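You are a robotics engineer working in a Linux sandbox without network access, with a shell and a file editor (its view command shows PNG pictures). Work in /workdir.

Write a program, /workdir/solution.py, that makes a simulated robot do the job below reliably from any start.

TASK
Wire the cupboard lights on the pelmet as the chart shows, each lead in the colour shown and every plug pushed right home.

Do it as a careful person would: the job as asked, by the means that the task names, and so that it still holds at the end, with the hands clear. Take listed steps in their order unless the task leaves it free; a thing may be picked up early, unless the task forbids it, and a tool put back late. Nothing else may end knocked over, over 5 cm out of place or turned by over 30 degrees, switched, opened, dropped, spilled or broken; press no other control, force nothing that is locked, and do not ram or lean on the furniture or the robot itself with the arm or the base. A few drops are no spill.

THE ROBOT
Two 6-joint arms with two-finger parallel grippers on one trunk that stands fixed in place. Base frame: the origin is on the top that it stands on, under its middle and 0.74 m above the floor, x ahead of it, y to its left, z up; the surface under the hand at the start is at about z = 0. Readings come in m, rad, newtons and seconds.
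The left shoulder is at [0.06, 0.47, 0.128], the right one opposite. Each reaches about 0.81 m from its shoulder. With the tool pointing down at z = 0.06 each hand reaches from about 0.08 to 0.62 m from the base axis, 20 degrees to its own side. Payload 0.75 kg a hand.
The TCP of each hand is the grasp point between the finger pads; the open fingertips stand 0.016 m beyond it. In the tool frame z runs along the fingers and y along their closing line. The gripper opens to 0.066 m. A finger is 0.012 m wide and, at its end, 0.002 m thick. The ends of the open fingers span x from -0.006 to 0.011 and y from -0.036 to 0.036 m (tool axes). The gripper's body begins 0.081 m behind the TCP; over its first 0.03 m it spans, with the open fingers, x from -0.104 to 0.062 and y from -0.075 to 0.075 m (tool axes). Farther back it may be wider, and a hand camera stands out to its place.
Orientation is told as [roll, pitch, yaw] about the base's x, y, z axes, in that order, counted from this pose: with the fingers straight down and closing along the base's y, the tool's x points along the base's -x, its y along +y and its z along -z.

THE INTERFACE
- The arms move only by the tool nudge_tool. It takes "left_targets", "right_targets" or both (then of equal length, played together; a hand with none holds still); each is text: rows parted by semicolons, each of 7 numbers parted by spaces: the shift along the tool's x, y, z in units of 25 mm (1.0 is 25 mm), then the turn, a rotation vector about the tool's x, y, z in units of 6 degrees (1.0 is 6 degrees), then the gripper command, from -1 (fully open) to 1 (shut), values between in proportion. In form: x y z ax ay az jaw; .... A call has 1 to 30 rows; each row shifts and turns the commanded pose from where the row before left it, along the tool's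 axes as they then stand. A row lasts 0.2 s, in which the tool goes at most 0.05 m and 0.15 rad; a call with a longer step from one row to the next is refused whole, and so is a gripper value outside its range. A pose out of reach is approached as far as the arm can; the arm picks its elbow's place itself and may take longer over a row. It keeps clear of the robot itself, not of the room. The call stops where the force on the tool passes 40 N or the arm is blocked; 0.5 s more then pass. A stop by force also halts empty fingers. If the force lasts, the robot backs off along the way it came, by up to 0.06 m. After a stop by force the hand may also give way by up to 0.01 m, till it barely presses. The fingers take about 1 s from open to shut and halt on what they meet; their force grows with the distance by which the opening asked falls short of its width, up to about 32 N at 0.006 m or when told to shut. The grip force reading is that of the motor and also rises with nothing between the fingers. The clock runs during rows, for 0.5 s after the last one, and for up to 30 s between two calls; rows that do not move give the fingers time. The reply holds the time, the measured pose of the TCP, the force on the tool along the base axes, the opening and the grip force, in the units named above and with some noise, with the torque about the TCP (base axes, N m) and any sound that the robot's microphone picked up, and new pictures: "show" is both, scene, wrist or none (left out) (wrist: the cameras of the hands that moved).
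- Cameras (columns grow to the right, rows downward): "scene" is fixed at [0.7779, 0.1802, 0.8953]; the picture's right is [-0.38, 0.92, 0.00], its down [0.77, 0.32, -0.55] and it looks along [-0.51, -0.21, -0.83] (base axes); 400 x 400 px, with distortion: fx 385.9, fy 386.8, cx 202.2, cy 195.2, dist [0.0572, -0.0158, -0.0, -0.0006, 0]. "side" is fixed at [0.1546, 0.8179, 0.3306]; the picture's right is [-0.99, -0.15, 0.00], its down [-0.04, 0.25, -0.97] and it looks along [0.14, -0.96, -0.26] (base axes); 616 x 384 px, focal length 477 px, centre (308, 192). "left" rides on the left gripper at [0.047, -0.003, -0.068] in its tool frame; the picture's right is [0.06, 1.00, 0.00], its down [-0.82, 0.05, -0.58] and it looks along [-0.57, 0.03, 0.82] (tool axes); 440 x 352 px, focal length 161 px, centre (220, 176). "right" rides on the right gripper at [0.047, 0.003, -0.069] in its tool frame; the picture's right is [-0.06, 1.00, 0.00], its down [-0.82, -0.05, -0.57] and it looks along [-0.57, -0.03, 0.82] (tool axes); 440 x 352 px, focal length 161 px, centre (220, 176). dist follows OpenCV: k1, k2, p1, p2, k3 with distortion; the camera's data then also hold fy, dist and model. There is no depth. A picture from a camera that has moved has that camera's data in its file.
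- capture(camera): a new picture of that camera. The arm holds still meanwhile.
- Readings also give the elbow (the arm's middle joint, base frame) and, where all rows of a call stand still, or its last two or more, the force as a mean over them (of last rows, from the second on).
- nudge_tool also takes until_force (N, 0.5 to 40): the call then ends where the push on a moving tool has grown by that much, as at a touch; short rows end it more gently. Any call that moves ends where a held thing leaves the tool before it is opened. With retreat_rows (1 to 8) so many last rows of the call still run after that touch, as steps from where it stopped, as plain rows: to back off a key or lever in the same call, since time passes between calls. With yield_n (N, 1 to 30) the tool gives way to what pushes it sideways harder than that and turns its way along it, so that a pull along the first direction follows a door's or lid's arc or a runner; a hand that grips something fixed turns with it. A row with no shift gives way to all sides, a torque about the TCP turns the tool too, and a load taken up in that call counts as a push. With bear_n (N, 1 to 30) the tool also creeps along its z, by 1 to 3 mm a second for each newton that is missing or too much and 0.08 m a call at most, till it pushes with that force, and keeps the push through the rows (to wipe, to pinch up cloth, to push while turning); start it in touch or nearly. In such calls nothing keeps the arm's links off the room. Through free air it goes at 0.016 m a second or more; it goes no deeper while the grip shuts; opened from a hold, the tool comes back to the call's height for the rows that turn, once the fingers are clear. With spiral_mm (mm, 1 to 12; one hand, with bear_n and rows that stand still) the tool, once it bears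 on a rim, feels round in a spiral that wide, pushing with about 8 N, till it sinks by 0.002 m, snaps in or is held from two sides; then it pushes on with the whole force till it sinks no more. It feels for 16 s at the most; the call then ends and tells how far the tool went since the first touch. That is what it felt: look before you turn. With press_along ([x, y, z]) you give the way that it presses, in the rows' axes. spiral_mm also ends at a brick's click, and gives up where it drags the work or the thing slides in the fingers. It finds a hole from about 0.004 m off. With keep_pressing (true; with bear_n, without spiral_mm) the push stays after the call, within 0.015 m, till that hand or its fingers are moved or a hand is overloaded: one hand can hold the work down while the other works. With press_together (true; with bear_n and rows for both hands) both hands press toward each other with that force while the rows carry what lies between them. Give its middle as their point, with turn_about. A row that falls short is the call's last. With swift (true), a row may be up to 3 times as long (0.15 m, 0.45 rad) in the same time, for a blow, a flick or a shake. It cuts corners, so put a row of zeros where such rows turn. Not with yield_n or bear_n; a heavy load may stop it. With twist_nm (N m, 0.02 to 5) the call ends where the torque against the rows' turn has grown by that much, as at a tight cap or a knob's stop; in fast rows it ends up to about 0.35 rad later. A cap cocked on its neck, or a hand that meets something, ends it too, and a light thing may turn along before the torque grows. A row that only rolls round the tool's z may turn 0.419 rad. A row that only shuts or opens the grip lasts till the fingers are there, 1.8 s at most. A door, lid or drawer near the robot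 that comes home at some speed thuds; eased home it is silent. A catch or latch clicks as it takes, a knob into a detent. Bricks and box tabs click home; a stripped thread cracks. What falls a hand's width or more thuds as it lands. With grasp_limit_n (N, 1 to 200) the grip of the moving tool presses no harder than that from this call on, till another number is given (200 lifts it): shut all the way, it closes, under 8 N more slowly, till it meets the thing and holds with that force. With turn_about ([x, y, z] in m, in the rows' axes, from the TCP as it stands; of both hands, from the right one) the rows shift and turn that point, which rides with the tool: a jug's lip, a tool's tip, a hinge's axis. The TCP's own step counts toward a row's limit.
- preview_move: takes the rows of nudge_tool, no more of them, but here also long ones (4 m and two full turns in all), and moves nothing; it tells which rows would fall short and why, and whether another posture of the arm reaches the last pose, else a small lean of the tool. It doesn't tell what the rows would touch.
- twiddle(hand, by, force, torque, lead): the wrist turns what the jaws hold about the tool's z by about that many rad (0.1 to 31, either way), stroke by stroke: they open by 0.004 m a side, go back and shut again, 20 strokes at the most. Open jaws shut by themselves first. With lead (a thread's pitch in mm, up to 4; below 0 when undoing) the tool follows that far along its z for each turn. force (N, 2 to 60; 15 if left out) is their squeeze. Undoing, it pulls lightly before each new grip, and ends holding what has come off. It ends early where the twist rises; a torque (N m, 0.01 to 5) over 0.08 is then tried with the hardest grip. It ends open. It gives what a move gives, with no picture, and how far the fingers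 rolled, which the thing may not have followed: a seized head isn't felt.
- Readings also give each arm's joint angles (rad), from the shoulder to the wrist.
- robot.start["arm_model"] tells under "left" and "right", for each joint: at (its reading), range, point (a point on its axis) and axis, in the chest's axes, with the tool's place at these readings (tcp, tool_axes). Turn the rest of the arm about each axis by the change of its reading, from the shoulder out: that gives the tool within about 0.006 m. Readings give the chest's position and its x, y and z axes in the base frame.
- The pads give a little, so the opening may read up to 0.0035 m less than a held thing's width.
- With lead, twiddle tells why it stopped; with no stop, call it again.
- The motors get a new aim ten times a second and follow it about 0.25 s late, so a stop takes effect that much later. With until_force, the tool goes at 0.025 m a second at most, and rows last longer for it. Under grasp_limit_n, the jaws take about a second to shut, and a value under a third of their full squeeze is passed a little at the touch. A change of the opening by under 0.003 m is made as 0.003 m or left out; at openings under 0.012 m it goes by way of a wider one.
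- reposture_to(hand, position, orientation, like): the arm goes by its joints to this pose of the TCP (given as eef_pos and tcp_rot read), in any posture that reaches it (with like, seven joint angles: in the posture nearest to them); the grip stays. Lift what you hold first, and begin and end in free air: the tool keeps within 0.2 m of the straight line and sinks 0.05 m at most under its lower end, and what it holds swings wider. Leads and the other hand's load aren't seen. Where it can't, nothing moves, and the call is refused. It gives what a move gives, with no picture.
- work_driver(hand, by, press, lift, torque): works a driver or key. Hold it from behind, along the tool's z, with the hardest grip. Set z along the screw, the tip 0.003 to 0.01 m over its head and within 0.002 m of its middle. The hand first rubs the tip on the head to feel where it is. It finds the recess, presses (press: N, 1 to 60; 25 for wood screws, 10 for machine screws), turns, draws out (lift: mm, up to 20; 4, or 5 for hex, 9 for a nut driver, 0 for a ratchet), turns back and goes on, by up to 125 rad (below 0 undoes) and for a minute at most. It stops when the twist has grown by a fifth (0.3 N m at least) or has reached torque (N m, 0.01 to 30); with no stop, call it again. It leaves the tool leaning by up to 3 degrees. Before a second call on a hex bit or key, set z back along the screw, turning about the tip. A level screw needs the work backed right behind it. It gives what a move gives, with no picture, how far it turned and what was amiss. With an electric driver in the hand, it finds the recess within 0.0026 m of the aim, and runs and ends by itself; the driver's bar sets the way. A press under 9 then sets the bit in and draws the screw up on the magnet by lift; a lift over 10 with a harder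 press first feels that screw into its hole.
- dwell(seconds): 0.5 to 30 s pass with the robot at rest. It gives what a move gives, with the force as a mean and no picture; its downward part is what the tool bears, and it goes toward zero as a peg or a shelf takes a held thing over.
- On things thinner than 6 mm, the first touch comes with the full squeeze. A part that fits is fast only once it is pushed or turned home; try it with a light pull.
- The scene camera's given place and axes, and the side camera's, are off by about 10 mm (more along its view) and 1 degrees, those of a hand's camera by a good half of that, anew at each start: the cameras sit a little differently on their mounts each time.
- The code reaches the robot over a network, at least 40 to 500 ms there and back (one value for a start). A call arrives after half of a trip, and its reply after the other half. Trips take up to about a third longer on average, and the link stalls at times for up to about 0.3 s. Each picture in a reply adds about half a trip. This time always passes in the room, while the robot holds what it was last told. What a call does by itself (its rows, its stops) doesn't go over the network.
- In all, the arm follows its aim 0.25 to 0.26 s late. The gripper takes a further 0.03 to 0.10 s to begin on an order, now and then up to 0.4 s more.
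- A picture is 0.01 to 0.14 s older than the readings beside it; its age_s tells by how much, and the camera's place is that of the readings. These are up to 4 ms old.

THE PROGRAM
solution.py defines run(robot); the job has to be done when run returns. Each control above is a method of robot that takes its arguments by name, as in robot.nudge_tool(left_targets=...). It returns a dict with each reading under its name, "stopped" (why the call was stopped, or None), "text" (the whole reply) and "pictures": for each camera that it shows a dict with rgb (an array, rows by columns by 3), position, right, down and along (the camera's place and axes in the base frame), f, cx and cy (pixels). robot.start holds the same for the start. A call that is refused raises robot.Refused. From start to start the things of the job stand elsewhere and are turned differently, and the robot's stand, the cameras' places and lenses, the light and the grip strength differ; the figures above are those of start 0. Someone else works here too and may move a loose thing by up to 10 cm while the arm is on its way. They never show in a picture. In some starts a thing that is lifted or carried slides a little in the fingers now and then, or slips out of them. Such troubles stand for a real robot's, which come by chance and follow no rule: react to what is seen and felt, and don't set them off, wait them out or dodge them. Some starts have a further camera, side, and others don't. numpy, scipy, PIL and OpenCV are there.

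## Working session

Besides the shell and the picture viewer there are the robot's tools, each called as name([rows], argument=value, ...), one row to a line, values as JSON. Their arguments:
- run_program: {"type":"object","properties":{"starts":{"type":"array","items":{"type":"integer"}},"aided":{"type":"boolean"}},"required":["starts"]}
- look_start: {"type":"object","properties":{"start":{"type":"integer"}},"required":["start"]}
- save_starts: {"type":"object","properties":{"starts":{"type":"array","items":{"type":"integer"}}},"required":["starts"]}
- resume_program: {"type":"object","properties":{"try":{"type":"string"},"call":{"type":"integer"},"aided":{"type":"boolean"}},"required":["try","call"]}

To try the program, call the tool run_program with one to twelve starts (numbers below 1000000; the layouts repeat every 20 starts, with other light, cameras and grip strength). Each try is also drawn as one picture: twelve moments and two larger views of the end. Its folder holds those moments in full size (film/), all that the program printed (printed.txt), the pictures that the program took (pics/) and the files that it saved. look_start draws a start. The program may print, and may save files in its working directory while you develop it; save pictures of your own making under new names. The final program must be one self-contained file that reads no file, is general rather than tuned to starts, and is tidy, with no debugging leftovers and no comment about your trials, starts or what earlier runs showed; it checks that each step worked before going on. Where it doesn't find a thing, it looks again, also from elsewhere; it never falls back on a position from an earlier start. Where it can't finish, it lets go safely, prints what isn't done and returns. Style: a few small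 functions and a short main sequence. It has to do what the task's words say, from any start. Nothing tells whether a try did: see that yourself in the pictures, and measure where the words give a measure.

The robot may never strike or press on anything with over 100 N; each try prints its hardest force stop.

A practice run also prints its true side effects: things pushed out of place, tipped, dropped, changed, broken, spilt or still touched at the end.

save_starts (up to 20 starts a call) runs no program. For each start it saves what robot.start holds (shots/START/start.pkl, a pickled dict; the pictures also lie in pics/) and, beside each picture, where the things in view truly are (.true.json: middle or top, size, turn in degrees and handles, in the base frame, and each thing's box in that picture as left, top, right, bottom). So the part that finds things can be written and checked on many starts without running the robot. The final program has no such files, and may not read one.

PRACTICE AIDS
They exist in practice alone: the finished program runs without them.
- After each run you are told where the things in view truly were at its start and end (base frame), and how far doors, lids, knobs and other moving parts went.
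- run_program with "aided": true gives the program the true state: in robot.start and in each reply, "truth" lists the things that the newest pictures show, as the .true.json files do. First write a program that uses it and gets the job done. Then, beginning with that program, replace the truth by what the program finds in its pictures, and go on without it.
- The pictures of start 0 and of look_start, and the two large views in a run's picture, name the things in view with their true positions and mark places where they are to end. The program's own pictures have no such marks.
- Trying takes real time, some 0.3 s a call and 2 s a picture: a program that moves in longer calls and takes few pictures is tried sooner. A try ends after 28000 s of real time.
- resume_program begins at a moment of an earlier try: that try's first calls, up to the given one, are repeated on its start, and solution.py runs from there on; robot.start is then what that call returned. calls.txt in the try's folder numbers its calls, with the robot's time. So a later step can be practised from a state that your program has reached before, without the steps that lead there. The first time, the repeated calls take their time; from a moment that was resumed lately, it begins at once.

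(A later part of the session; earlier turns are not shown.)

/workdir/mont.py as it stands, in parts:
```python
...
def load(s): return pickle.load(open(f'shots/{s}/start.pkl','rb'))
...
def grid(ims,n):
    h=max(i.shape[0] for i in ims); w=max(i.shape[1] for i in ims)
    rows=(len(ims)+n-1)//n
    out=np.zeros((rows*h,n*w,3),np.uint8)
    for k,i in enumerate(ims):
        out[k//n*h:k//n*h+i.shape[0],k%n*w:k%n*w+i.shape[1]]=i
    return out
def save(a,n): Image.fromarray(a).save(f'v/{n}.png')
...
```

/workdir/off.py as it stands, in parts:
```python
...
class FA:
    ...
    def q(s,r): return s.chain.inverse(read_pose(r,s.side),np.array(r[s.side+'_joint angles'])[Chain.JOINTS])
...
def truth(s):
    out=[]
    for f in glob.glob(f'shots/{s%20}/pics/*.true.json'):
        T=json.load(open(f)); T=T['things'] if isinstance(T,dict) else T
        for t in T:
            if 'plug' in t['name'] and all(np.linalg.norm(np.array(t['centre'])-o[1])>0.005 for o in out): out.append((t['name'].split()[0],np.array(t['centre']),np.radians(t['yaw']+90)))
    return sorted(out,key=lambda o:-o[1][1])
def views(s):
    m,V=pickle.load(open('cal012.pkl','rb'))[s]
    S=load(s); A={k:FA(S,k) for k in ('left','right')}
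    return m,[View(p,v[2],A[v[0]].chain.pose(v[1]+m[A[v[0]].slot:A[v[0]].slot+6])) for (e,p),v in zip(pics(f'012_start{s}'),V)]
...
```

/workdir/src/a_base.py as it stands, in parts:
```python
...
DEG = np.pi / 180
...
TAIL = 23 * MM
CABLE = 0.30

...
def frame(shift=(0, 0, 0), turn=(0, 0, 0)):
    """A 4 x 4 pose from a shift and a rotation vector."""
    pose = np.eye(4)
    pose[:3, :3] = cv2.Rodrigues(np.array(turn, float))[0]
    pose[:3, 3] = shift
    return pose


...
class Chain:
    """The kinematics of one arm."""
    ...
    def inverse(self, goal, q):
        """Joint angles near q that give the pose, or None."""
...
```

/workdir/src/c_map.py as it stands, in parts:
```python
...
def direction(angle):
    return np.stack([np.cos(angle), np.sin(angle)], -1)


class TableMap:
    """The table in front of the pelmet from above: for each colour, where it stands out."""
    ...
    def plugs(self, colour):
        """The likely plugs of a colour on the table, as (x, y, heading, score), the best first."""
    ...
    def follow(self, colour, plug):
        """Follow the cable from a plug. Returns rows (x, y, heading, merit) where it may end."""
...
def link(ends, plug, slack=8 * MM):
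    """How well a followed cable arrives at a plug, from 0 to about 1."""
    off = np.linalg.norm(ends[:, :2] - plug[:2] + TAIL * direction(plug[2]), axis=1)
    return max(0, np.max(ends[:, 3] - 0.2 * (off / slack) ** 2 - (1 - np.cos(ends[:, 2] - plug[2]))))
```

```bash
cd /workdir && cat src/c_map.py src/d_fit.py off.py explib.py mont.py
```

```text
def tints(change):
    """How red, blue and white a change of log colour is."""
    r, g, b = np.moveaxis(change, -1, 0)
    red, blue = r - (g + b) / 2, b - r
    white = np.minimum(r, g) - 1.5 * np.maximum(red, 0) - 1.5 * np.maximum(blue - 0.3, 0)
    blue = blue - 0.6 * np.clip(r, 0, 1) - 0.6 * np.maximum(b - g - 0.6, 0)
    return {"red": np.tanh(1.2 * red), "blue": np.tanh(0.9 * blue), "white": np.tanh(2.2 * white)}


def direction(angle):
    return np.stack([np.cos(angle), np.sin(angle)], -1)


class TableMap:
    """The table in front of the pelmet from above: for each colour, where it stands out."""
    CELL = 1.25 * MM
    CORNER = np.array([0.0, -0.62])
    LEVEL = 5 * MM

    def __init__(self, views, pelmet):
        self.views, self.pelmet = views, pelmet
        xs, ys = np.arange(0, 0.53, self.CELL), np.arange(0, 1.24, self.CELL)
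        self.places = np.stack(np.broadcast_arrays(xs[None], ys[:, None]), -1) + self.CORNER
        points = np.dstack([self.places, np.full(self.places.shape[:2], self.LEVEL)])
        before = apply(np.linalg.inv(pelmet), points)[..., 0] < -6 * MM
        total, weights, self.rgb = 0, 1e-9, 0
        for view in views:
            pixels = view.project(points)
            seen = (sample(view.past_fingers(), pixels) > 0.99) & before
            light = np.log(np.nan_to_num(sample(view.rgb, pixels)) + 8)
            light = light[tuple(ndimage.distance_transform_edt(~seen, return_distances=False, return_indices=True))]
            coarse = cv2.medianBlur(cv2.convertScaleAbs(light[::2, ::2], alpha=45), 23)
            ground = cv2.GaussianBlur(cv2.resize(coarse, light.shape[1::-1]) / 45, (0, 0), 4)
            weight = np.minimum(ndimage.distance_transform_edt(seen) / 12, 1) ** 2
            weight *= (0.25 / np.linalg.norm(points - view.pose[:3, 3], axis=-1)) ** 10
            weight /= np.exp(4 * (ground.mean(-1) - np.median(np.log(view.rgb + 8))))
            total, weights = total + weight[..., None] * (light - ground), weights + weight
            self.rgb = self.rgb + weight[..., None] * np.exp(light)
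        self.rgb = self.rgb / weights[..., None]
        self.seen = np.float32(weights > 1e-5)
        self.tint = {name: np.float32(tint) * self.seen for name, tint in tints(total / weights[..., None]).items()}

    def at(self, image, places):
        return np.nan_to_num(sample(image, (places - self.CORNER) / self.CELL))

    def plugs(self, colour):
        """The likely plugs of a colour on the table, as (x, y, heading, score), the best first."""
        tint = cv2.GaussianBlur(self.tint[colour], (0, 0), 1)
        centres = self.places[cv2.GaussianBlur(tint, (0, 0), 3) > 0.15]
        best, heading = np.zeros(len(centres)), np.zeros(len(centres))
        for angle in np.arange(-180, 180, 6) * DEG:
            axes = MM * direction(np.array([angle, angle + np.pi / 2]))

            def probe(alongs, acrosses):
                offsets = np.array([[(a, b) for a in alongs] for b in acrosses]) @ axes
                return np.maximum(self.at(tint, centres[:, None, None] + offsets), 0)

            body = probe((-9, -3, 3, 9), (-4.2, 4.2)).reshape(-1, 8)
            tail = probe((-19, -24, -30, -36), (0,)).mean((1, 2))
            ahead = probe((33, 39), (0,)).min((1, 2))
            around = [probe((-8, 0, 8), (-13, 13)), probe((20, 25), (-5, 5)), probe((-22, -28), (-7.5, 7.5))]
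            score = 0.5 * body.min(1) + 0.4 * body.mean(1) + 0.4 * np.minimum(tail, body.min(1)) - 0.25 * ahead
            score -= sum(0.3 * part.mean(2).min(1) + 0.15 * part.mean((1, 2)) for part in around)
            score /= 0.5 + 0.5 * body.max(1)
            heading[score > best] = angle
            best = np.maximum(best, score)
        found = []
        for k in np.argsort(-best)[:np.sum(best > 0.3)]:
            if all(np.linalg.norm(centres[k] - other[:2]) > 17 * MM for other in found):
                found.append(np.r_[centres[k], heading[k], best[k]])
        return found[:10]

    def follow(self, colour, plug):
        """Follow the cable from a plug. Returns rows (x, y, heading, merit) where it may end."""
        step, turns = 4 * MM, np.arange(-16, 17, 4) * DEG
        tint = cv2.GaussianBlur(self.tint[colour], (0, 0), 0.7)
        beam = np.array([[*(plug[:2] - TAIL * direction(plug[2])), plug[2] + np.pi + turn, 0] for turn in turns])
        ends = []
        for count in range(1, round(CABLE / step) + 10):
            bend = np.tile(turns, len(beam))
            beam = np.repeat(beam, len(turns), 0)
            beam[:, 2] += bend
            beam[:, :2] += step * direction(beam[:, 2])
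            place, across = beam[:, :2], 6 * MM * direction(beam[:, 2] + np.pi / 2)
            ridge = self.at(tint, place) - np.maximum(np.minimum(self.at(tint, place + across), self.at(tint, place - across)), 0)
            beam[:, 3] += np.tanh(5 * ridge) + 0.3 * (1 - self.at(self.seen, place)) - 6 * bend ** 2
            beam = beam[np.argsort(-beam[:, 3])]
            cells = np.round(beam[:, :3] / [2.5 * MM, 2.5 * MM, 10 * DEG]) @ [1e6, 1e3, 1]
            beam = beam[np.sort(np.unique(cells, return_index=True)[1])[:700]]
            merit = beam[:, 3] / count - 0.3 * ((count * step - CABLE) / 0.04) ** 2
            if count * step > CABLE - 0.04:
                ends.append(np.c_[beam[:, :3], merit])
        return np.vstack(ends)


def link(ends, plug, slack=8 * MM):
    """How well a followed cable arrives at a plug, from 0 to about 1."""
    off = np.linalg.norm(ends[:, :2] - plug[:2] + TAIL * direction(plug[2]), axis=1)
    return max(0, np.max(ends[:, 3] - 0.2 * (off / slack) ** 2 - (1 - np.cos(ends[:, 2] - plug[2]))))


def plug_edges(pose, eye, colour):
    """End points (n, 2, 3), in the plug's frame, of its edges that are seen from the eye."""
    eye = apply(np.linalg.inv(pose), eye)
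    edges = []
    for along, a, b in ((0, 1, 2), (1, 0, 2), (2, 0, 1)):
        for sa, sb in ((1, 1), (1, -1), (-1, 1), (-1, -1)):
            if sa * eye[a] > BODY[a] or sb * eye[b] > BODY[b]:
                ends = np.zeros((2, 3))
                ends[:, along], ends[:, a], ends[:, b] = (-0.85, 0.85), sa, sb
                edges.append(ends * (BODY - 0.3 * MM))
    aside = np.cross([1, 0, 0], eye)
    aside /= np.linalg.norm(aside)
    for side in (aside, -aside):
        edges.append([[-14 * MM, 0, 0] + 4 * MM * side, [-TAIL, 0, 0] + 3 * MM * side])
    return np.array(edges)


def fit_plug(view, pose, colour, spread):
    """Shift and turn a plug's pose, within the six spreads, till its edges lie on the picture's.

    Returns the pose and the edges' mean strength.
    """
    light = cv2.GaussianBlur(np.sqrt(view.rgb), (0, 0), 0.7)
    gradient = [cv2.Sobel(light, cv2.CV_32F, *order, scale=1 / 8) for order in ((1, 0), (0, 1))]
    edges = plug_edges(pose, view.pose[:3, 3], colour)
    points = edges[:, :1] + np.linspace(0, 1, 8)[:, None] * (edges[:, 1:] - edges[:, :1])
    random, mean, scatter = np.random.default_rng(0), np.zeros(6), np.diag(np.square(spread))
    for count in (4000, 1500, 800, 500, 500, 500):
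        pixels, jacobian = slope(lambda x: view.project(apply(pose @ frame(x[:3], x[3:]), points)).ravel(), mean)
        tries = random.multivariate_normal(mean, scatter, count)
        places = (pixels + (tries - mean) @ jacobian.T).reshape(count, len(edges), 8, 2)
        run = places[:, :, -1] - places[:, :, 0]
        across = [np.nan_to_num(sample(part, places)).mean(2) for part in gradient]
        strength = np.linalg.norm(across[0] * run[..., 1:] - across[1] * run[..., :1], axis=-1)
        length = np.linalg.norm(run, axis=-1)
        strength = np.sqrt(strength * length).sum(1) / length.sum(1)
        merit = np.log(strength + 1e-6) - 0.012 * np.sum(np.square(tries / spread), 1)
        best = np.argsort(-merit)[:40]
        mean, scatter = tries[best].mean(0), 1.5 * np.cov(tries[best].T)
    return pose @ frame(mean[:3], mean[3:]), strength[best[0]]
from mont import *
import glob,time
exec(''.join(open(f).read() for f in sorted(glob.glob('src/[a-d]_*.py'))))
np.set_printoptions(suppress=True,precision=2,linewidth=220)
def read_pose(r,side):
    T=frame(r[side+'_eef_pos']); T[:3,:3]=Rotation.from_euler('xyz',r[side+'_tcp_rot']).as_matrix()@np.diag([-1,1,-1]); return T
class FA:
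    def __init__(s,S,side):
        s.chain=Chain(S,side); s.slot=3 if side=='left' else 15; s.side=side
        p=S['pictures'][side]; C=frame(p['position']); C[:3,:3]=Rotation.from_matrix(np.array([p['right'],p['down'],p['along']]).T).as_matrix()
        s.mount=np.linalg.inv(read_pose(S,side))@C
    def q(s,r): return s.chain.inverse(read_pose(r,s.side),np.array(r[s.side+'_joint angles'])[Chain.JOINTS])
def calib(run,verbose=True):
    S=load(int(run.split('start')[1])%20); A={k:FA(S,k) for k in ('left','right')}; C=Calibration(); out=[]
    for e,p in pics(run):
        a=A[e['side']]; C.dbg=None; q=a.q(e['r'])
        v,f=C.update(a,q,p,range(14)); out.append((a,q,p,v,C.dbg))
        if verbose and f: print(e['side'][0],'%.1f'%C.dbg['score'],sorted(map(int,f)),len(C.dbg['dots']),'rms %.2f'%C.dbg['res'].std(),C.dbg['play']/DEG)
    print(run,C.mean[:3]*[1e3,1e3,57.3],[int(len(o[4]['found'])) if o[4] else 0 for o in out])
    for k in (3,15): print('   ',C.mean[k:k+12]/np.r_[[DEG]*6,[MM]*3,[DEG]*3],np.sqrt(np.diag(C.cov))[k:k+12]/np.r_[[DEG]*6,[MM]*3,[DEG]*3] if verbose else '')
    return C,out
def show(C,out,name='a'):
    ims=[]
    for a,q,p,v,d in out:
        im=p['rgb'].copy()
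        for u in v.project(apply(C.pelmet(),np.c_[np.zeros(14),SOCKET_Y,np.full(14,SOCKET_Z)])):
            if abs(u).max()<2000: cv2.circle(im,(int(u[0]*16),int(u[1]*16)),7*16,(255,255,0),1,cv2.LINE_AA,4)
        if d:
            for u in d['seen']: cv2.circle(im,(int(u[0]*16),int(u[1]*16)),5*16,(0,255,0),1,cv2.LINE_AA,4)
        ims.append(flip(im)[90:290])
    save(grid(ims,4),name)
def truth(s):
    out=[]
    for f in glob.glob(f'shots/{s%20}/pics/*.true.json'):
        T=json.load(open(f)); T=T['things'] if isinstance(T,dict) else T
        for t in T:
            if 'plug' in t['name'] and all(np.linalg.norm(np.array(t['centre'])-o[1])>0.005 for o in out): out.append((t['name'].split()[0],np.array(t['centre']),np.radians(t['yaw']+90)))
    return sorted(out,key=lambda o:-o[1][1])
def views(s):
    m,V=pickle.load(open('cal012.pkl','rb'))[s]
    S=load(s); A={k:FA(S,k) for k in ('left','right')}
    return m,[View(p,v[2],A[v[0]].chain.pose(v[1]+m[A[v[0]].slot:A[v[0]].slot+6])) for (e,p),v in zip(pics(f'012_start{s}'),V)]
if __name__=='__main__':
    t=time.time(); C,out=calib(sys.argv[1]); print(time.time()-t); show(C,out)
import numpy as np, pickle, time, os
from scipy.spatial.transform import Rotation as Rot
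R0=np.diag([-1.,1,-1])
def ori(rpy): return Rot.from_euler('xyz',rpy).as_matrix()@R0
def rv(v): return Rot.from_rotvec(v).as_matrix()
def lg(R): return Rot.from_matrix(R).as_rotvec()
LOG=[]; TXT=open("log.txt","w")
class Arm:
    def __init__(s,robot,side):
        s.r=robot; s.side=side; s.last=robot.start; s.jaw=-1; s.p,s.R=s.pose()
    def pose(s): return np.array(s.last[s.side+'_eef_pos']),ori(s.last[s.side+'_tcp_rot'])
    def send(s,rows,tag='',**k):
        t='; '.join(' '.join('%.4f'%v for v in r) for r in rows)
        s.last=s.r.nudge_tool(**{s.side+'_targets':t},**k)
        for w in rows: s.p=s.p+s.R@np.array(w[:3])*.025; s.R=s.R@rv(np.radians(np.array(w[3:6])*6))
        LOG.append(dict(side=s.side,rows=rows,k=k,r=s.last,p=s.p,R=s.R,tag=tag)); 
        L=s.last; sd=s.side
        print(len(LOG),tag,round(L['time_s'],2),s.p.round(4),L[sd+'_eef_pos'],L[sd+'_tcp_rot'],L[sd+'_force'],L[sd+'_width'],L[sd+'_finger_force'],L['stopped'],[l for l in L['text'].split('\n') if not l.startswith(('left','right','chest','time'))],file=TXT,flush=True)
        return s.last
    def go(s,p,rpy=(0,0,0),step=0.025,hold=0,**k):
        p0,Ra=s.p,s.R; Rb=ori(rpy) if np.size(rpy)==3 else rpy; p=np.array(p,float)
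        v=lg(Ra.T@Rb)
        n=int(max(1,np.ceil(np.linalg.norm(p-p0)/step),np.ceil(np.linalg.norm(v)/0.12)))
        rows=[]
        for i in range(n):
            Ri=Ra@rv(v*i/n)
            rows.append([*(Ri.T@(p-p0)/n/0.025),*(np.degrees(v/n)/6),s.jaw])
        rows+=[[0]*6+[s.jaw]]*hold
        return s.send(rows,**k)
    def grip(s,j,**k):
        s.jaw=j; return s.send([[0]*6+[j]],**k)
def dump(): pickle.dump(LOG,open('log.pkl','wb'))
def tr(a,name,near):
    T=[t for t in a.last.get('truth',[]) if t['name']==name]
    if T:
        t=min(T,key=lambda t:np.linalg.norm(np.array(t['centre'])-near)); print('    truth',t['centre'],t['yaw'],t['tilt'],file=TXT,flush=True); return np.array(t['centre'])
class Kin:
    def __init__(s,start,side):
        m=start['arm_model'][side]; c=np.array(start['chest position'])
        s.at=np.array(m['at'])[J6]; s.pt=np.array(m['point'])[J6]+c; s.ax=np.array(m['axis'])[J6]
        s.ax/=np.linalg.norm(s.ax,axis=1)[:,None]
        s.p=np.array(m['tcp'])+c; s.R=Rot.from_matrix(np.array(m['tool_axes']).T).as_matrix()
    def fk(s,q):
        R=np.eye(3); t=np.zeros(3); A=[];P=[]
        for a,p,d in zip(s.ax,s.pt,q-s.at):
            a=R@a; p=R@p+t; A.append(a);P.append(p)
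            D=rv(a*d); R=D@R; t=D@(t-p)+p
        p=R@s.p+t
        J=np.vstack([np.cross(A,p-np.array(P)).T,np.array(A).T])
        return p,R@s.R,J
    def ik(s,p,R,q):
        q=np.array(q,float)
        for _ in range(20):
            a,B,J=s.fk(q); e=np.r_[p-a,lg(R@B.T)]
            q=q+np.clip(np.linalg.solve(J.T@J+1e-6*np.eye(6),J.T@e),-.3,.3)
            if abs(e).max()<1e-6:break
        return q
J6=[0,1,3,4,5,6]

def hand_rot(yaw,pitch,roll): return rv([0,0,yaw])@rv([roll,0,0])@rv([0,-pitch,0])@R0
def path(a,poses,**k):
    rows=[];p,R=a.p,a.R
    for p1,R1 in poses:
        rows.append([*(R.T@(p1-p)/0.025),*(np.degrees(lg(R.T@R1))/6),a.jaw]); p,R=p1,R1
    return a.send(rows,**k)
KP=np.array([50,300,330,100,140,10.])
import sys,pickle,numpy as np,cv2
from PIL import Image
def load(s): return pickle.load(open(f'shots/{s}/start.pkl','rb'))
def up(a,k): return cv2.resize(a,None,fx=k,fy=k,interpolation=cv2.INTER_CUBIC)
def grid(ims,n):
    h=max(i.shape[0] for i in ims); w=max(i.shape[1] for i in ims)
    rows=(len(ims)+n-1)//n
    out=np.zeros((rows*h,n*w,3),np.uint8)
    for k,i in enumerate(ims):
        out[k//n*h:k//n*h+i.shape[0],k%n*w:k%n*w+i.shape[1]]=i
    return out
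def save(a,n): Image.fromarray(a).save(f'v/{n}.png')
def pics(run):
    L=pickle.load(open(f'runs/{run}/log.pkl','rb'))
    return [(e,p) for e in L for c,p in e['r']['pictures'].items()]
def flip(a): return np.ascontiguousarray(a[::-1,::-1])
import json
def loadpic(f):
    d=json.load(open(f[:-4]+'.json')); d={k:np.array(v) if isinstance(v,list) else v for k,v in d.items()}; d['rgb']=np.array(Image.open(f).convert('RGB')); return d
def ray(p,u,v):
    d=p['along']+p['right']*(u-p['cx'])/p['f']+p['down']*(v-p['cy'])/p['f']; return d/np.linalg.norm(d)
def tri(obs):
    A=np.zeros((3,3));b=np.zeros(3)
    for p,u,v in obs:
        d=ray(p,u,v);M=np.eye(3)-np.outer(d,d);A+=M;b+=M@p['position']
    return np.linalg.solve(A,b)
def proj(p,X):
    d=np.asarray(X)-p['position']; z=d@p['along']
    return np.stack([p['cx']+p['f']*(d@p['right'])/z-0.5,p['cy']+p['f']*(d@p['down'])/z-0.5],-1)
def rect(p,o,a,b,w,h):
    X=np.array(o)+np.arange(w)[None,:,None]*np.array(a)+np.arange(h)[:,None,None]*np.array(b)
    return cv2.remap(p['rgb'],proj(p,X).astype(np.float32),None,cv2.INTER_CUBIC)
```

View /workdir/start0/pics/000_scene.png

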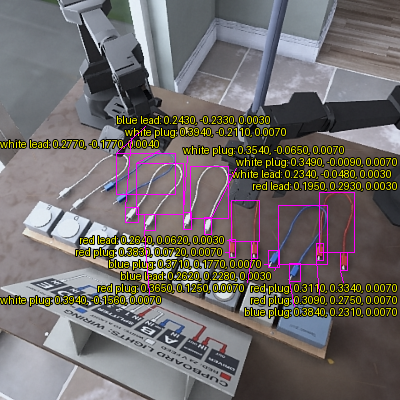

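```bash
cd /workdir && cat t.py; cat solution.py | tail -40; ls v runs shots/0 shots/0/pics; python -c "
import json
T=json.load(open('shots/0/pics/000_scene.true.json'))
T=T['things'] if isinstance(T,dict) else T
for t in T[:6]: print(t)
print(sorted(set(t['name'] for t in T)))"
```

```text
from off import *
import off
ims=[]
for s in map(int,sys.argv[1:]):
    m,V=views(s)
    M=TableMap([V[k] for k in (6,7,14,15)],frame((m[0],m[1],0),(0,0,m[2]))); o=''
    im=np.ascontiguousarray(M.rgb.clip(0,255).astype(np.uint8))
    for c in ('red','blue','white'):
        P=[p for p in M.plugs(c) if p[3]>0.45]
        for p in P:
            u=(p[:2]-M.CORNER)/M.CELL; cv2.arrowedLine(im,u.astype(int),(u+45*p[3]*direction(p[2])).astype(int),(0,255,0),1)
        if s in (10,):
          for L in (0.24,0.26,0.28,0.30):
            off.CABLE=L; E=[M.follow(c,p) for p in P]; o+=f'\n{c} {L}'
            for i in range(len(P)):
                for j in range(i):
                    l=link(E[i],P[j]),link(E[j],P[i])
                    if max(l)>0.3: o+=' (%d-%d %.2f %.2f)'%(j,i,*l)
    print(s,o); ims.append(np.ascontiguousarray(im.transpose(1,0,2)[::-1,::-1])[30:310,20:-90])
save(grid(ims,2),'a')
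class Kin:
    def __init__(s,start,side):
        m=start['arm_model'][side]; c=np.array(start['chest position'])
        s.at=np.array(m['at'])[J6]; s.pt=np.array(m['point'])[J6]+c; s.ax=np.array(m['axis'])[J6]
        s.ax/=np.linalg.norm(s.ax,axis=1)[:,None]
        s.p=np.array(m['tcp'])+c; s.R=Rot.from_matrix(np.array(m['tool_axes']).T).as_matrix()
    def fk(s,q):
        R=np.eye(3); t=np.zeros(3); A=[];P=[]
        for a,p,d in zip(s.ax,s.pt,q-s.at):
            a=R@a; p=R@p+t; A.append(a);P.append(p)
            D=rv(a*d); R=D@R; t=D@(t-p)+p
        p=R@s.p+t
        J=np.vstack([np.cross(A,p-np.array(P)).T,np.array(A).T])
        return p,R@s.R,J
    def ik(s,p,R,q):
        q=np.array(q,float)
        for _ in range(20):
            a,B,J=s.fk(q); e=np.r_[p-a,lg(R@B.T)]
            q=q+np.clip(np.linalg.solve(J.T@J+1e-6*np.eye(6),J.T@e),-.3,.3)
            if abs(e).max()<1e-6:break
        return q
J6=[0,1,3,4,5,6]

def hand_rot(yaw,pitch,roll): return rv([0,0,yaw])@rv([roll,0,0])@rv([0,-pitch,0])@R0
def path(a,poses,**k):
    rows=[];p,R=a.p,a.R
    for p1,R1 in poses:
        rows.append([*(R.T@(p1-p)/0.025),*(np.degrees(lg(R.T@R1))/6),a.jaw]); p,R=p1,R1
    return a.send(rows,**k)
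KP=np.array([50,300,330,100,140,10.])
def run(robot):
    V=[((0.33,0.16,0.12),(0,45,0)),((0.35,0.30,0.115),(-30,40,0)),((0.35,0.2,0.115),(0,20,-20)),((0.33,0.1,0.115),(30,25,0)),((0.33,0.16,0.115),(-40,20,0)),((0.36,0.06,0.115),(0,20,-25)),((0.28,0.09,0.2),(0,0,0)),((0.28,0.27,0.2),(0,0,0))]
    A={s:Arm(robot,s) for s in ('left','right')}
    A['right'].go([0.25,-0.33,0.22])
    for side,m in (('left',1),('right',-1)):
        a=A[side]
        for p,o in V:
            a.go(np.array(p)*[1,m,1],hand_rot(*np.radians(o)*[m,1,m]),show='wrist',hold=2)
        a.go([0.25,0.33*m,0.22])
    dump()
runs:
002_start0
003_start0
003_start1
003_start5
003_start7
004_start0
005_start0
006_start0
007_start0
008_start0
009_start0
010_start0
011_start0
012_start0
012_start10
012_start12
012_start14
012_start16
012_start18
012_start2
012_start4
012_start6
012_start8

shots/0:
pics
start.pkl

shots/0/pics:
000_left.json
000_left.png
000_left.true.json
000_right.json
000_right.png
000_right.true.json
000_scene.json
000_scene.png
000_scene.true.json
000_side.json
000_side.png
000_side.true.json

v:
a.png
b.png
c.png
h0.png
h1.png
s0.png
s5.png
sc0.png
sc1.png
sc2.png
sc3.png
sd.png
{'name': 'red lead', 'centre': [0.195, 0.293, 0.003], 'corners': [[0.117, 0.306, 0.002], [0.126, 0.267, 0.002], [0.289, 0.272, 0.007], [0.291, 0.331, 0.007]], 'top_z': 0.007, 'box': [319, 192, 354, 252]}
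{'name': 'red plug', 'centre': [0.311, 0.334, 0.007], 'size': [0.013, 0.013, 0.046], 'yaw': -80.0, 'tilt': 90, 'foot_top_z': [0.0, 0.013], 'box': [340, 252, 347, 270]}
{'name': 'red plug', 'centre': [0.309, 0.275, 0.007], 'size': [0.013, 0.013, 0.046], 'yaw': -82.0, 'tilt': 89, 'foot_top_z': [0.0, 0.014], 'box': [316, 243, 323, 260]}
{'name': 'blue lead', 'centre': [0.262, 0.228, 0.003], 'corners': [[0.185, 0.227, 0.005], [0.348, 0.181, 0.007], [0.362, 0.235, 0.007], [0.192, 0.263, 0.005]], 'top_z': 0.007, 'box': [278, 205, 327, 264]}
{'name': 'blue plug', 'centre': [0.384, 0.231, 0.007], 'size': [0.013, 0.013, 0.05], 'yaw': -101.0, 'tilt': 90, 'foot_top_z': [0.0, 0.013], 'box': [289, 263, 300, 281]}
{'name': 'blue plug', 'centre': [0.371, 0.177, 0.007], 'size': [0.013, 0.013, 0.05], 'yaw': -101.0, 'tilt': 90, 'foot_top_z': [0.0, 0.013], 'box': [268, 250, 279, 267]}
['blue lead', 'blue plug', 'red lead', 'red plug', 'white lead', 'white plug']
```

```bash
cd /workdir && cat > t.py <<'EOF'
from off import *
import off
ims=[]
for s in map(int,sys.argv[1:]):
    m,V=views(s)
    M=TableMap([V[k] for k in (6,7,14,15)],frame((m[0],m[1],0),(0,0,m[2]))); o=''
    im=np.ascontiguousarray(M.rgb.clip(0,255).astype(np.uint8))
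    for c in ('red','blue','white'):
        P=[p for p in M.plugs(c) if p[3]>0.45]
        for p in P:
            u=(p[:2]-M.CORNER)/M.CELL; cv2.arrowedLine(im,u.astype(int),(u+45*p[3]*direction(p[2])).astype(int),(0,255,0),1)
        for L in (0.32,0.35,0.38,0.41):
            off.CABLE=L; E=[M.follow(c,p) for p in P]; o+=f'\n{c} {L}'
            for i in range(len(P)):
                for j in range(i):
                    l=link(E[i],P[j]),link(E[j],P[i])
                    if max(l)>0.3: o+=' (%d-%d %.2f %.2f)'%(j,i,*l)
    print(s,o); ims.append(np.ascontiguousarray(im.transpose(1,0,2)[::-1,::-1])[30:380,20:-90])
save(grid(ims,1),'a')
EOF
python t.py 0 10
```

```text
0 
red 0.32
red 0.35 (2-3 0.67 0.68)
red 0.38 (2-3 0.90 0.90)
red 0.41 (2-3 0.87 0.87)
blue 0.32
blue 0.35 (0-1 0.38 0.59) (2-3 0.67 0.67)
blue 0.38 (0-1 0.86 0.86) (2-3 0.90 0.90)
blue 0.41 (0-1 0.88 0.87) (2-3 0.85 0.83)
white 0.32
white 0.35 (0-3 0.63 0.61)
white 0.38 (0-3 0.92 0.93)
white 0.41 (0-3 0.89 0.90)
10 
red 0.32 (0-4 0.41 0.35)
red 0.35 (2-3 0.69 0.69) (0-4 0.88 0.85)
red 0.38 (2-3 0.90 0.88) (0-4 0.92 0.93)
red 0.41 (2-3 0.82 0.80) (0-4 0.76 0.75)
blue 0.32
blue 0.35 (0-1 0.69 0.71) (2-3 0.68 0.69)
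blue 0.38 (0-1 0.93 0.93) (2-3 0.90 0.90)
blue 0.41 (0-1 0.88 0.89) (2-3 0.82 0.85)
white 0.32 (0-5 0.34 0.48)
white 0.35 (0-1 0.77 0.79) (0-5 0.83 0.86) (4-5 0.51 0.54)
white 0.38 (0-1 0.94 0.94) (0-4 0.52 0.50) (1-4 0.85 0.86) (0-5 0.94 0.93) (4-5 0.90 0.91)
white 0.41 (0-1 0.89 0.88) (0-4 0.91 0.91) (1-4 0.94 0.94) (0-5 0.76 0.75) (4-5 0.92 0.91)
```

View /workdir/v/a.png

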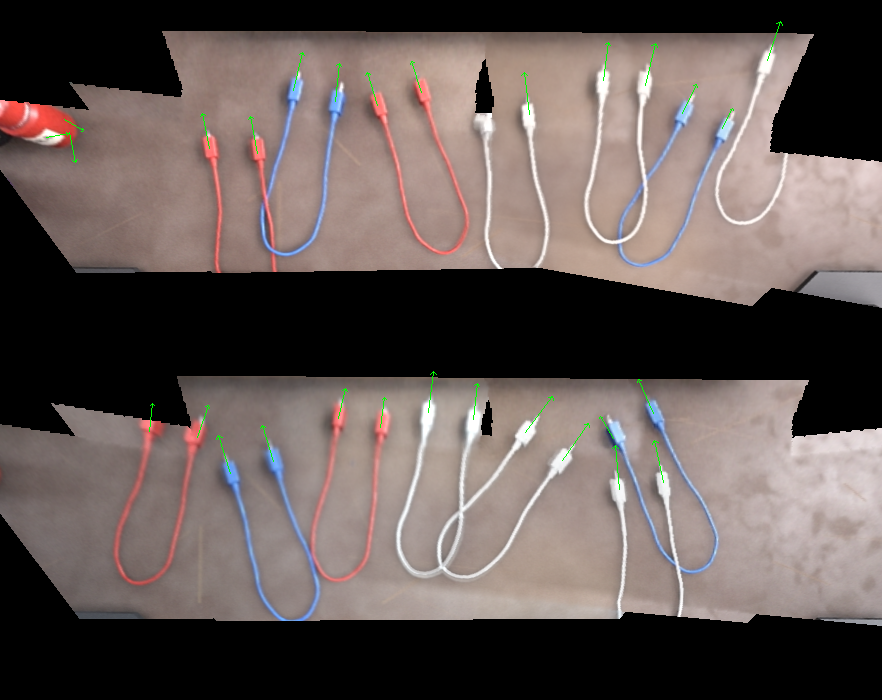

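```bash
cd /workdir && sed -i 's/^CABLE = 0.30/CABLE = 0.385/' src/a_base.py && cat > t.py <<'EOF'
from off import *
S=load(0); c=Chain(S,'left'); print(c.limits.T, c.home)
print(S['arm_model']['left']['point'])
def hand(place,yaw=0,pitch=0,roll=0):
    return frame(place,(0,0,yaw))@frame(turn=(roll,0,0))@frame(turn=(0,np.pi-pitch,0))
for p,pi in (((0.31,0.12,0.23),10),((0.27,0.12,0.21),-22),((0.31,0.36,0.23),10),((0.27,0.36,0.21),-22),((0.25,0.4,0.22),0)):
    print(p,c.inverse(hand(p,0,pi*DEG),c.home))
for x in (0.40,0.45):
  for y in (0.1,0.05,0,-0.05,-0.1):
    print(x,y,[ (lambda q: None if q is None else round(q[2],2))(c.inverse(hand((x,y,0.05),0,20*DEG,-r*DEG),c.home)) for r in (0,10,20,30)])
print(c.inverse(hand((0.45,0.0,0.05),0,20*DEG,-20*DEG),c.home))
# plug gaps
for s in range(20):
    T=truth(s); d=[]
    for i in range(len(T)):
        for j in range(i):
            o=(T[j][1]-T[i][1])[:2]
            if np.linalg.norm(o)<0.035: d.append((T[i][0],T[j][0],int(1e3*o@direction(T[i][2])),int(1e3*o@direction(T[i][2]+np.pi/2))))
    print(s,len(T),d)
EOF
python t.py; ls runs/011_start0; tail -5 runs/011_start0/log.txt | cut -c1-330
```

```text
[[-3.05 -1.82  0.03 -3.05 -1.83 -3.05]
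 [ 3.05  1.22  3.11  3.05  2.2   3.05]] [0.93 0.41 0.98 0.   1.77 0.92]
[[0.06, 0.47, -0.048], [0.06, 0.47, 0.0], [0.06, 0.47, 0.0], [0.1637, 0.3314, 0.2522], [0.2815, 0.174, 0.2893], [0.3403, 0.0954, 0.3078], [0.3392, 0.0968, 0.2031]]
(0.31, 0.12, 0.23) [ 1.02  0.18  1.35 -0.15  1.52  1.02]
(0.27, 0.12, 0.21) [0.89 0.32 1.25 0.3  1.81 0.92]
(0.31, 0.36, 0.23) [ 0.47 -0.39  1.96 -0.08  1.41  0.48]
(0.27, 0.36, 0.21) [ 0.37 -0.17  1.87  0.14  1.8   0.37]
(0.25, 0.4, 0.22) [ 0.35 -0.52  2.09  0.    1.58  0.35]
0.4 0.1 [np.float64(1.55), np.float64(1.68), np.float64(1.8), np.float64(1.91)]
0.4 0.05 [np.float64(1.32), np.float64(1.48), np.float64(1.62), np.float64(1.75)]
0.4 0 [np.float64(1.03), np.float64(1.24), np.float64(1.41), np.float64(1.55)]
0.4 -0.05 [np.float64(0.55), np.float64(0.91), np.float64(1.14), np.float64(1.32)]
0.4 -0.1 [None, None, np.float64(0.76), np.float64(1.03)]
0.45 0.1 [np.float64(1.38), np.float64(1.52), np.float64(1.64), np.float64(1.75)]
0.45 0.05 [np.float64(1.14), np.float64(1.31), np.float64(1.46), np.float64(1.58)]
0.45 0 [np.float64(0.78), np.float64(1.04), np.float64(1.23), np.float64(1.38)]
0.45 -0.05 [None, np.float64(0.6), np.float64(0.92), np.float64(1.13)]
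0.45 -0.1 [None, None, None, np.float64(0.78)]
[ 0.9   0.68  1.23 -0.1   0.76  1.02]
0 10 []
1 10 []
2 10 []
3 10 []
4 10 []
5 10 []
6 10 []
7 10 []
8 10 []
9 10 []
10 10 []
11 10 []
12 10 []
13 10 []
14 10 []
15 10 []
16 10 []
17 10 []
18 10 []
19 10 []
calls.txt
film
film.png
log.pkl
log.txt
pics
printed.txt
solution.py
chest axes: [[1.0, -0.0001, 0.0001], [0.0001, 1.0, 0.0], [-0.0001, 0.0, 1.0]]
stops so far: 5, the hardest at 41 N
stopped in row 5 (left hand): the force on the tool passed its limit at 41 N (the readings are from after the stop); the commanded pose is now the measured one
6  85.7 [0.4521 0.2633 0.0435] [0.4506, 0.2637, 0.0462] [0.091, 0.227, 0.024] [2.4, -1.9, 2.0] 0.0269 0.2 None ['stops so far: 5, the hardest at 41 N']
    truth [0.446, 0.264, 0.033] -89.0 94
```

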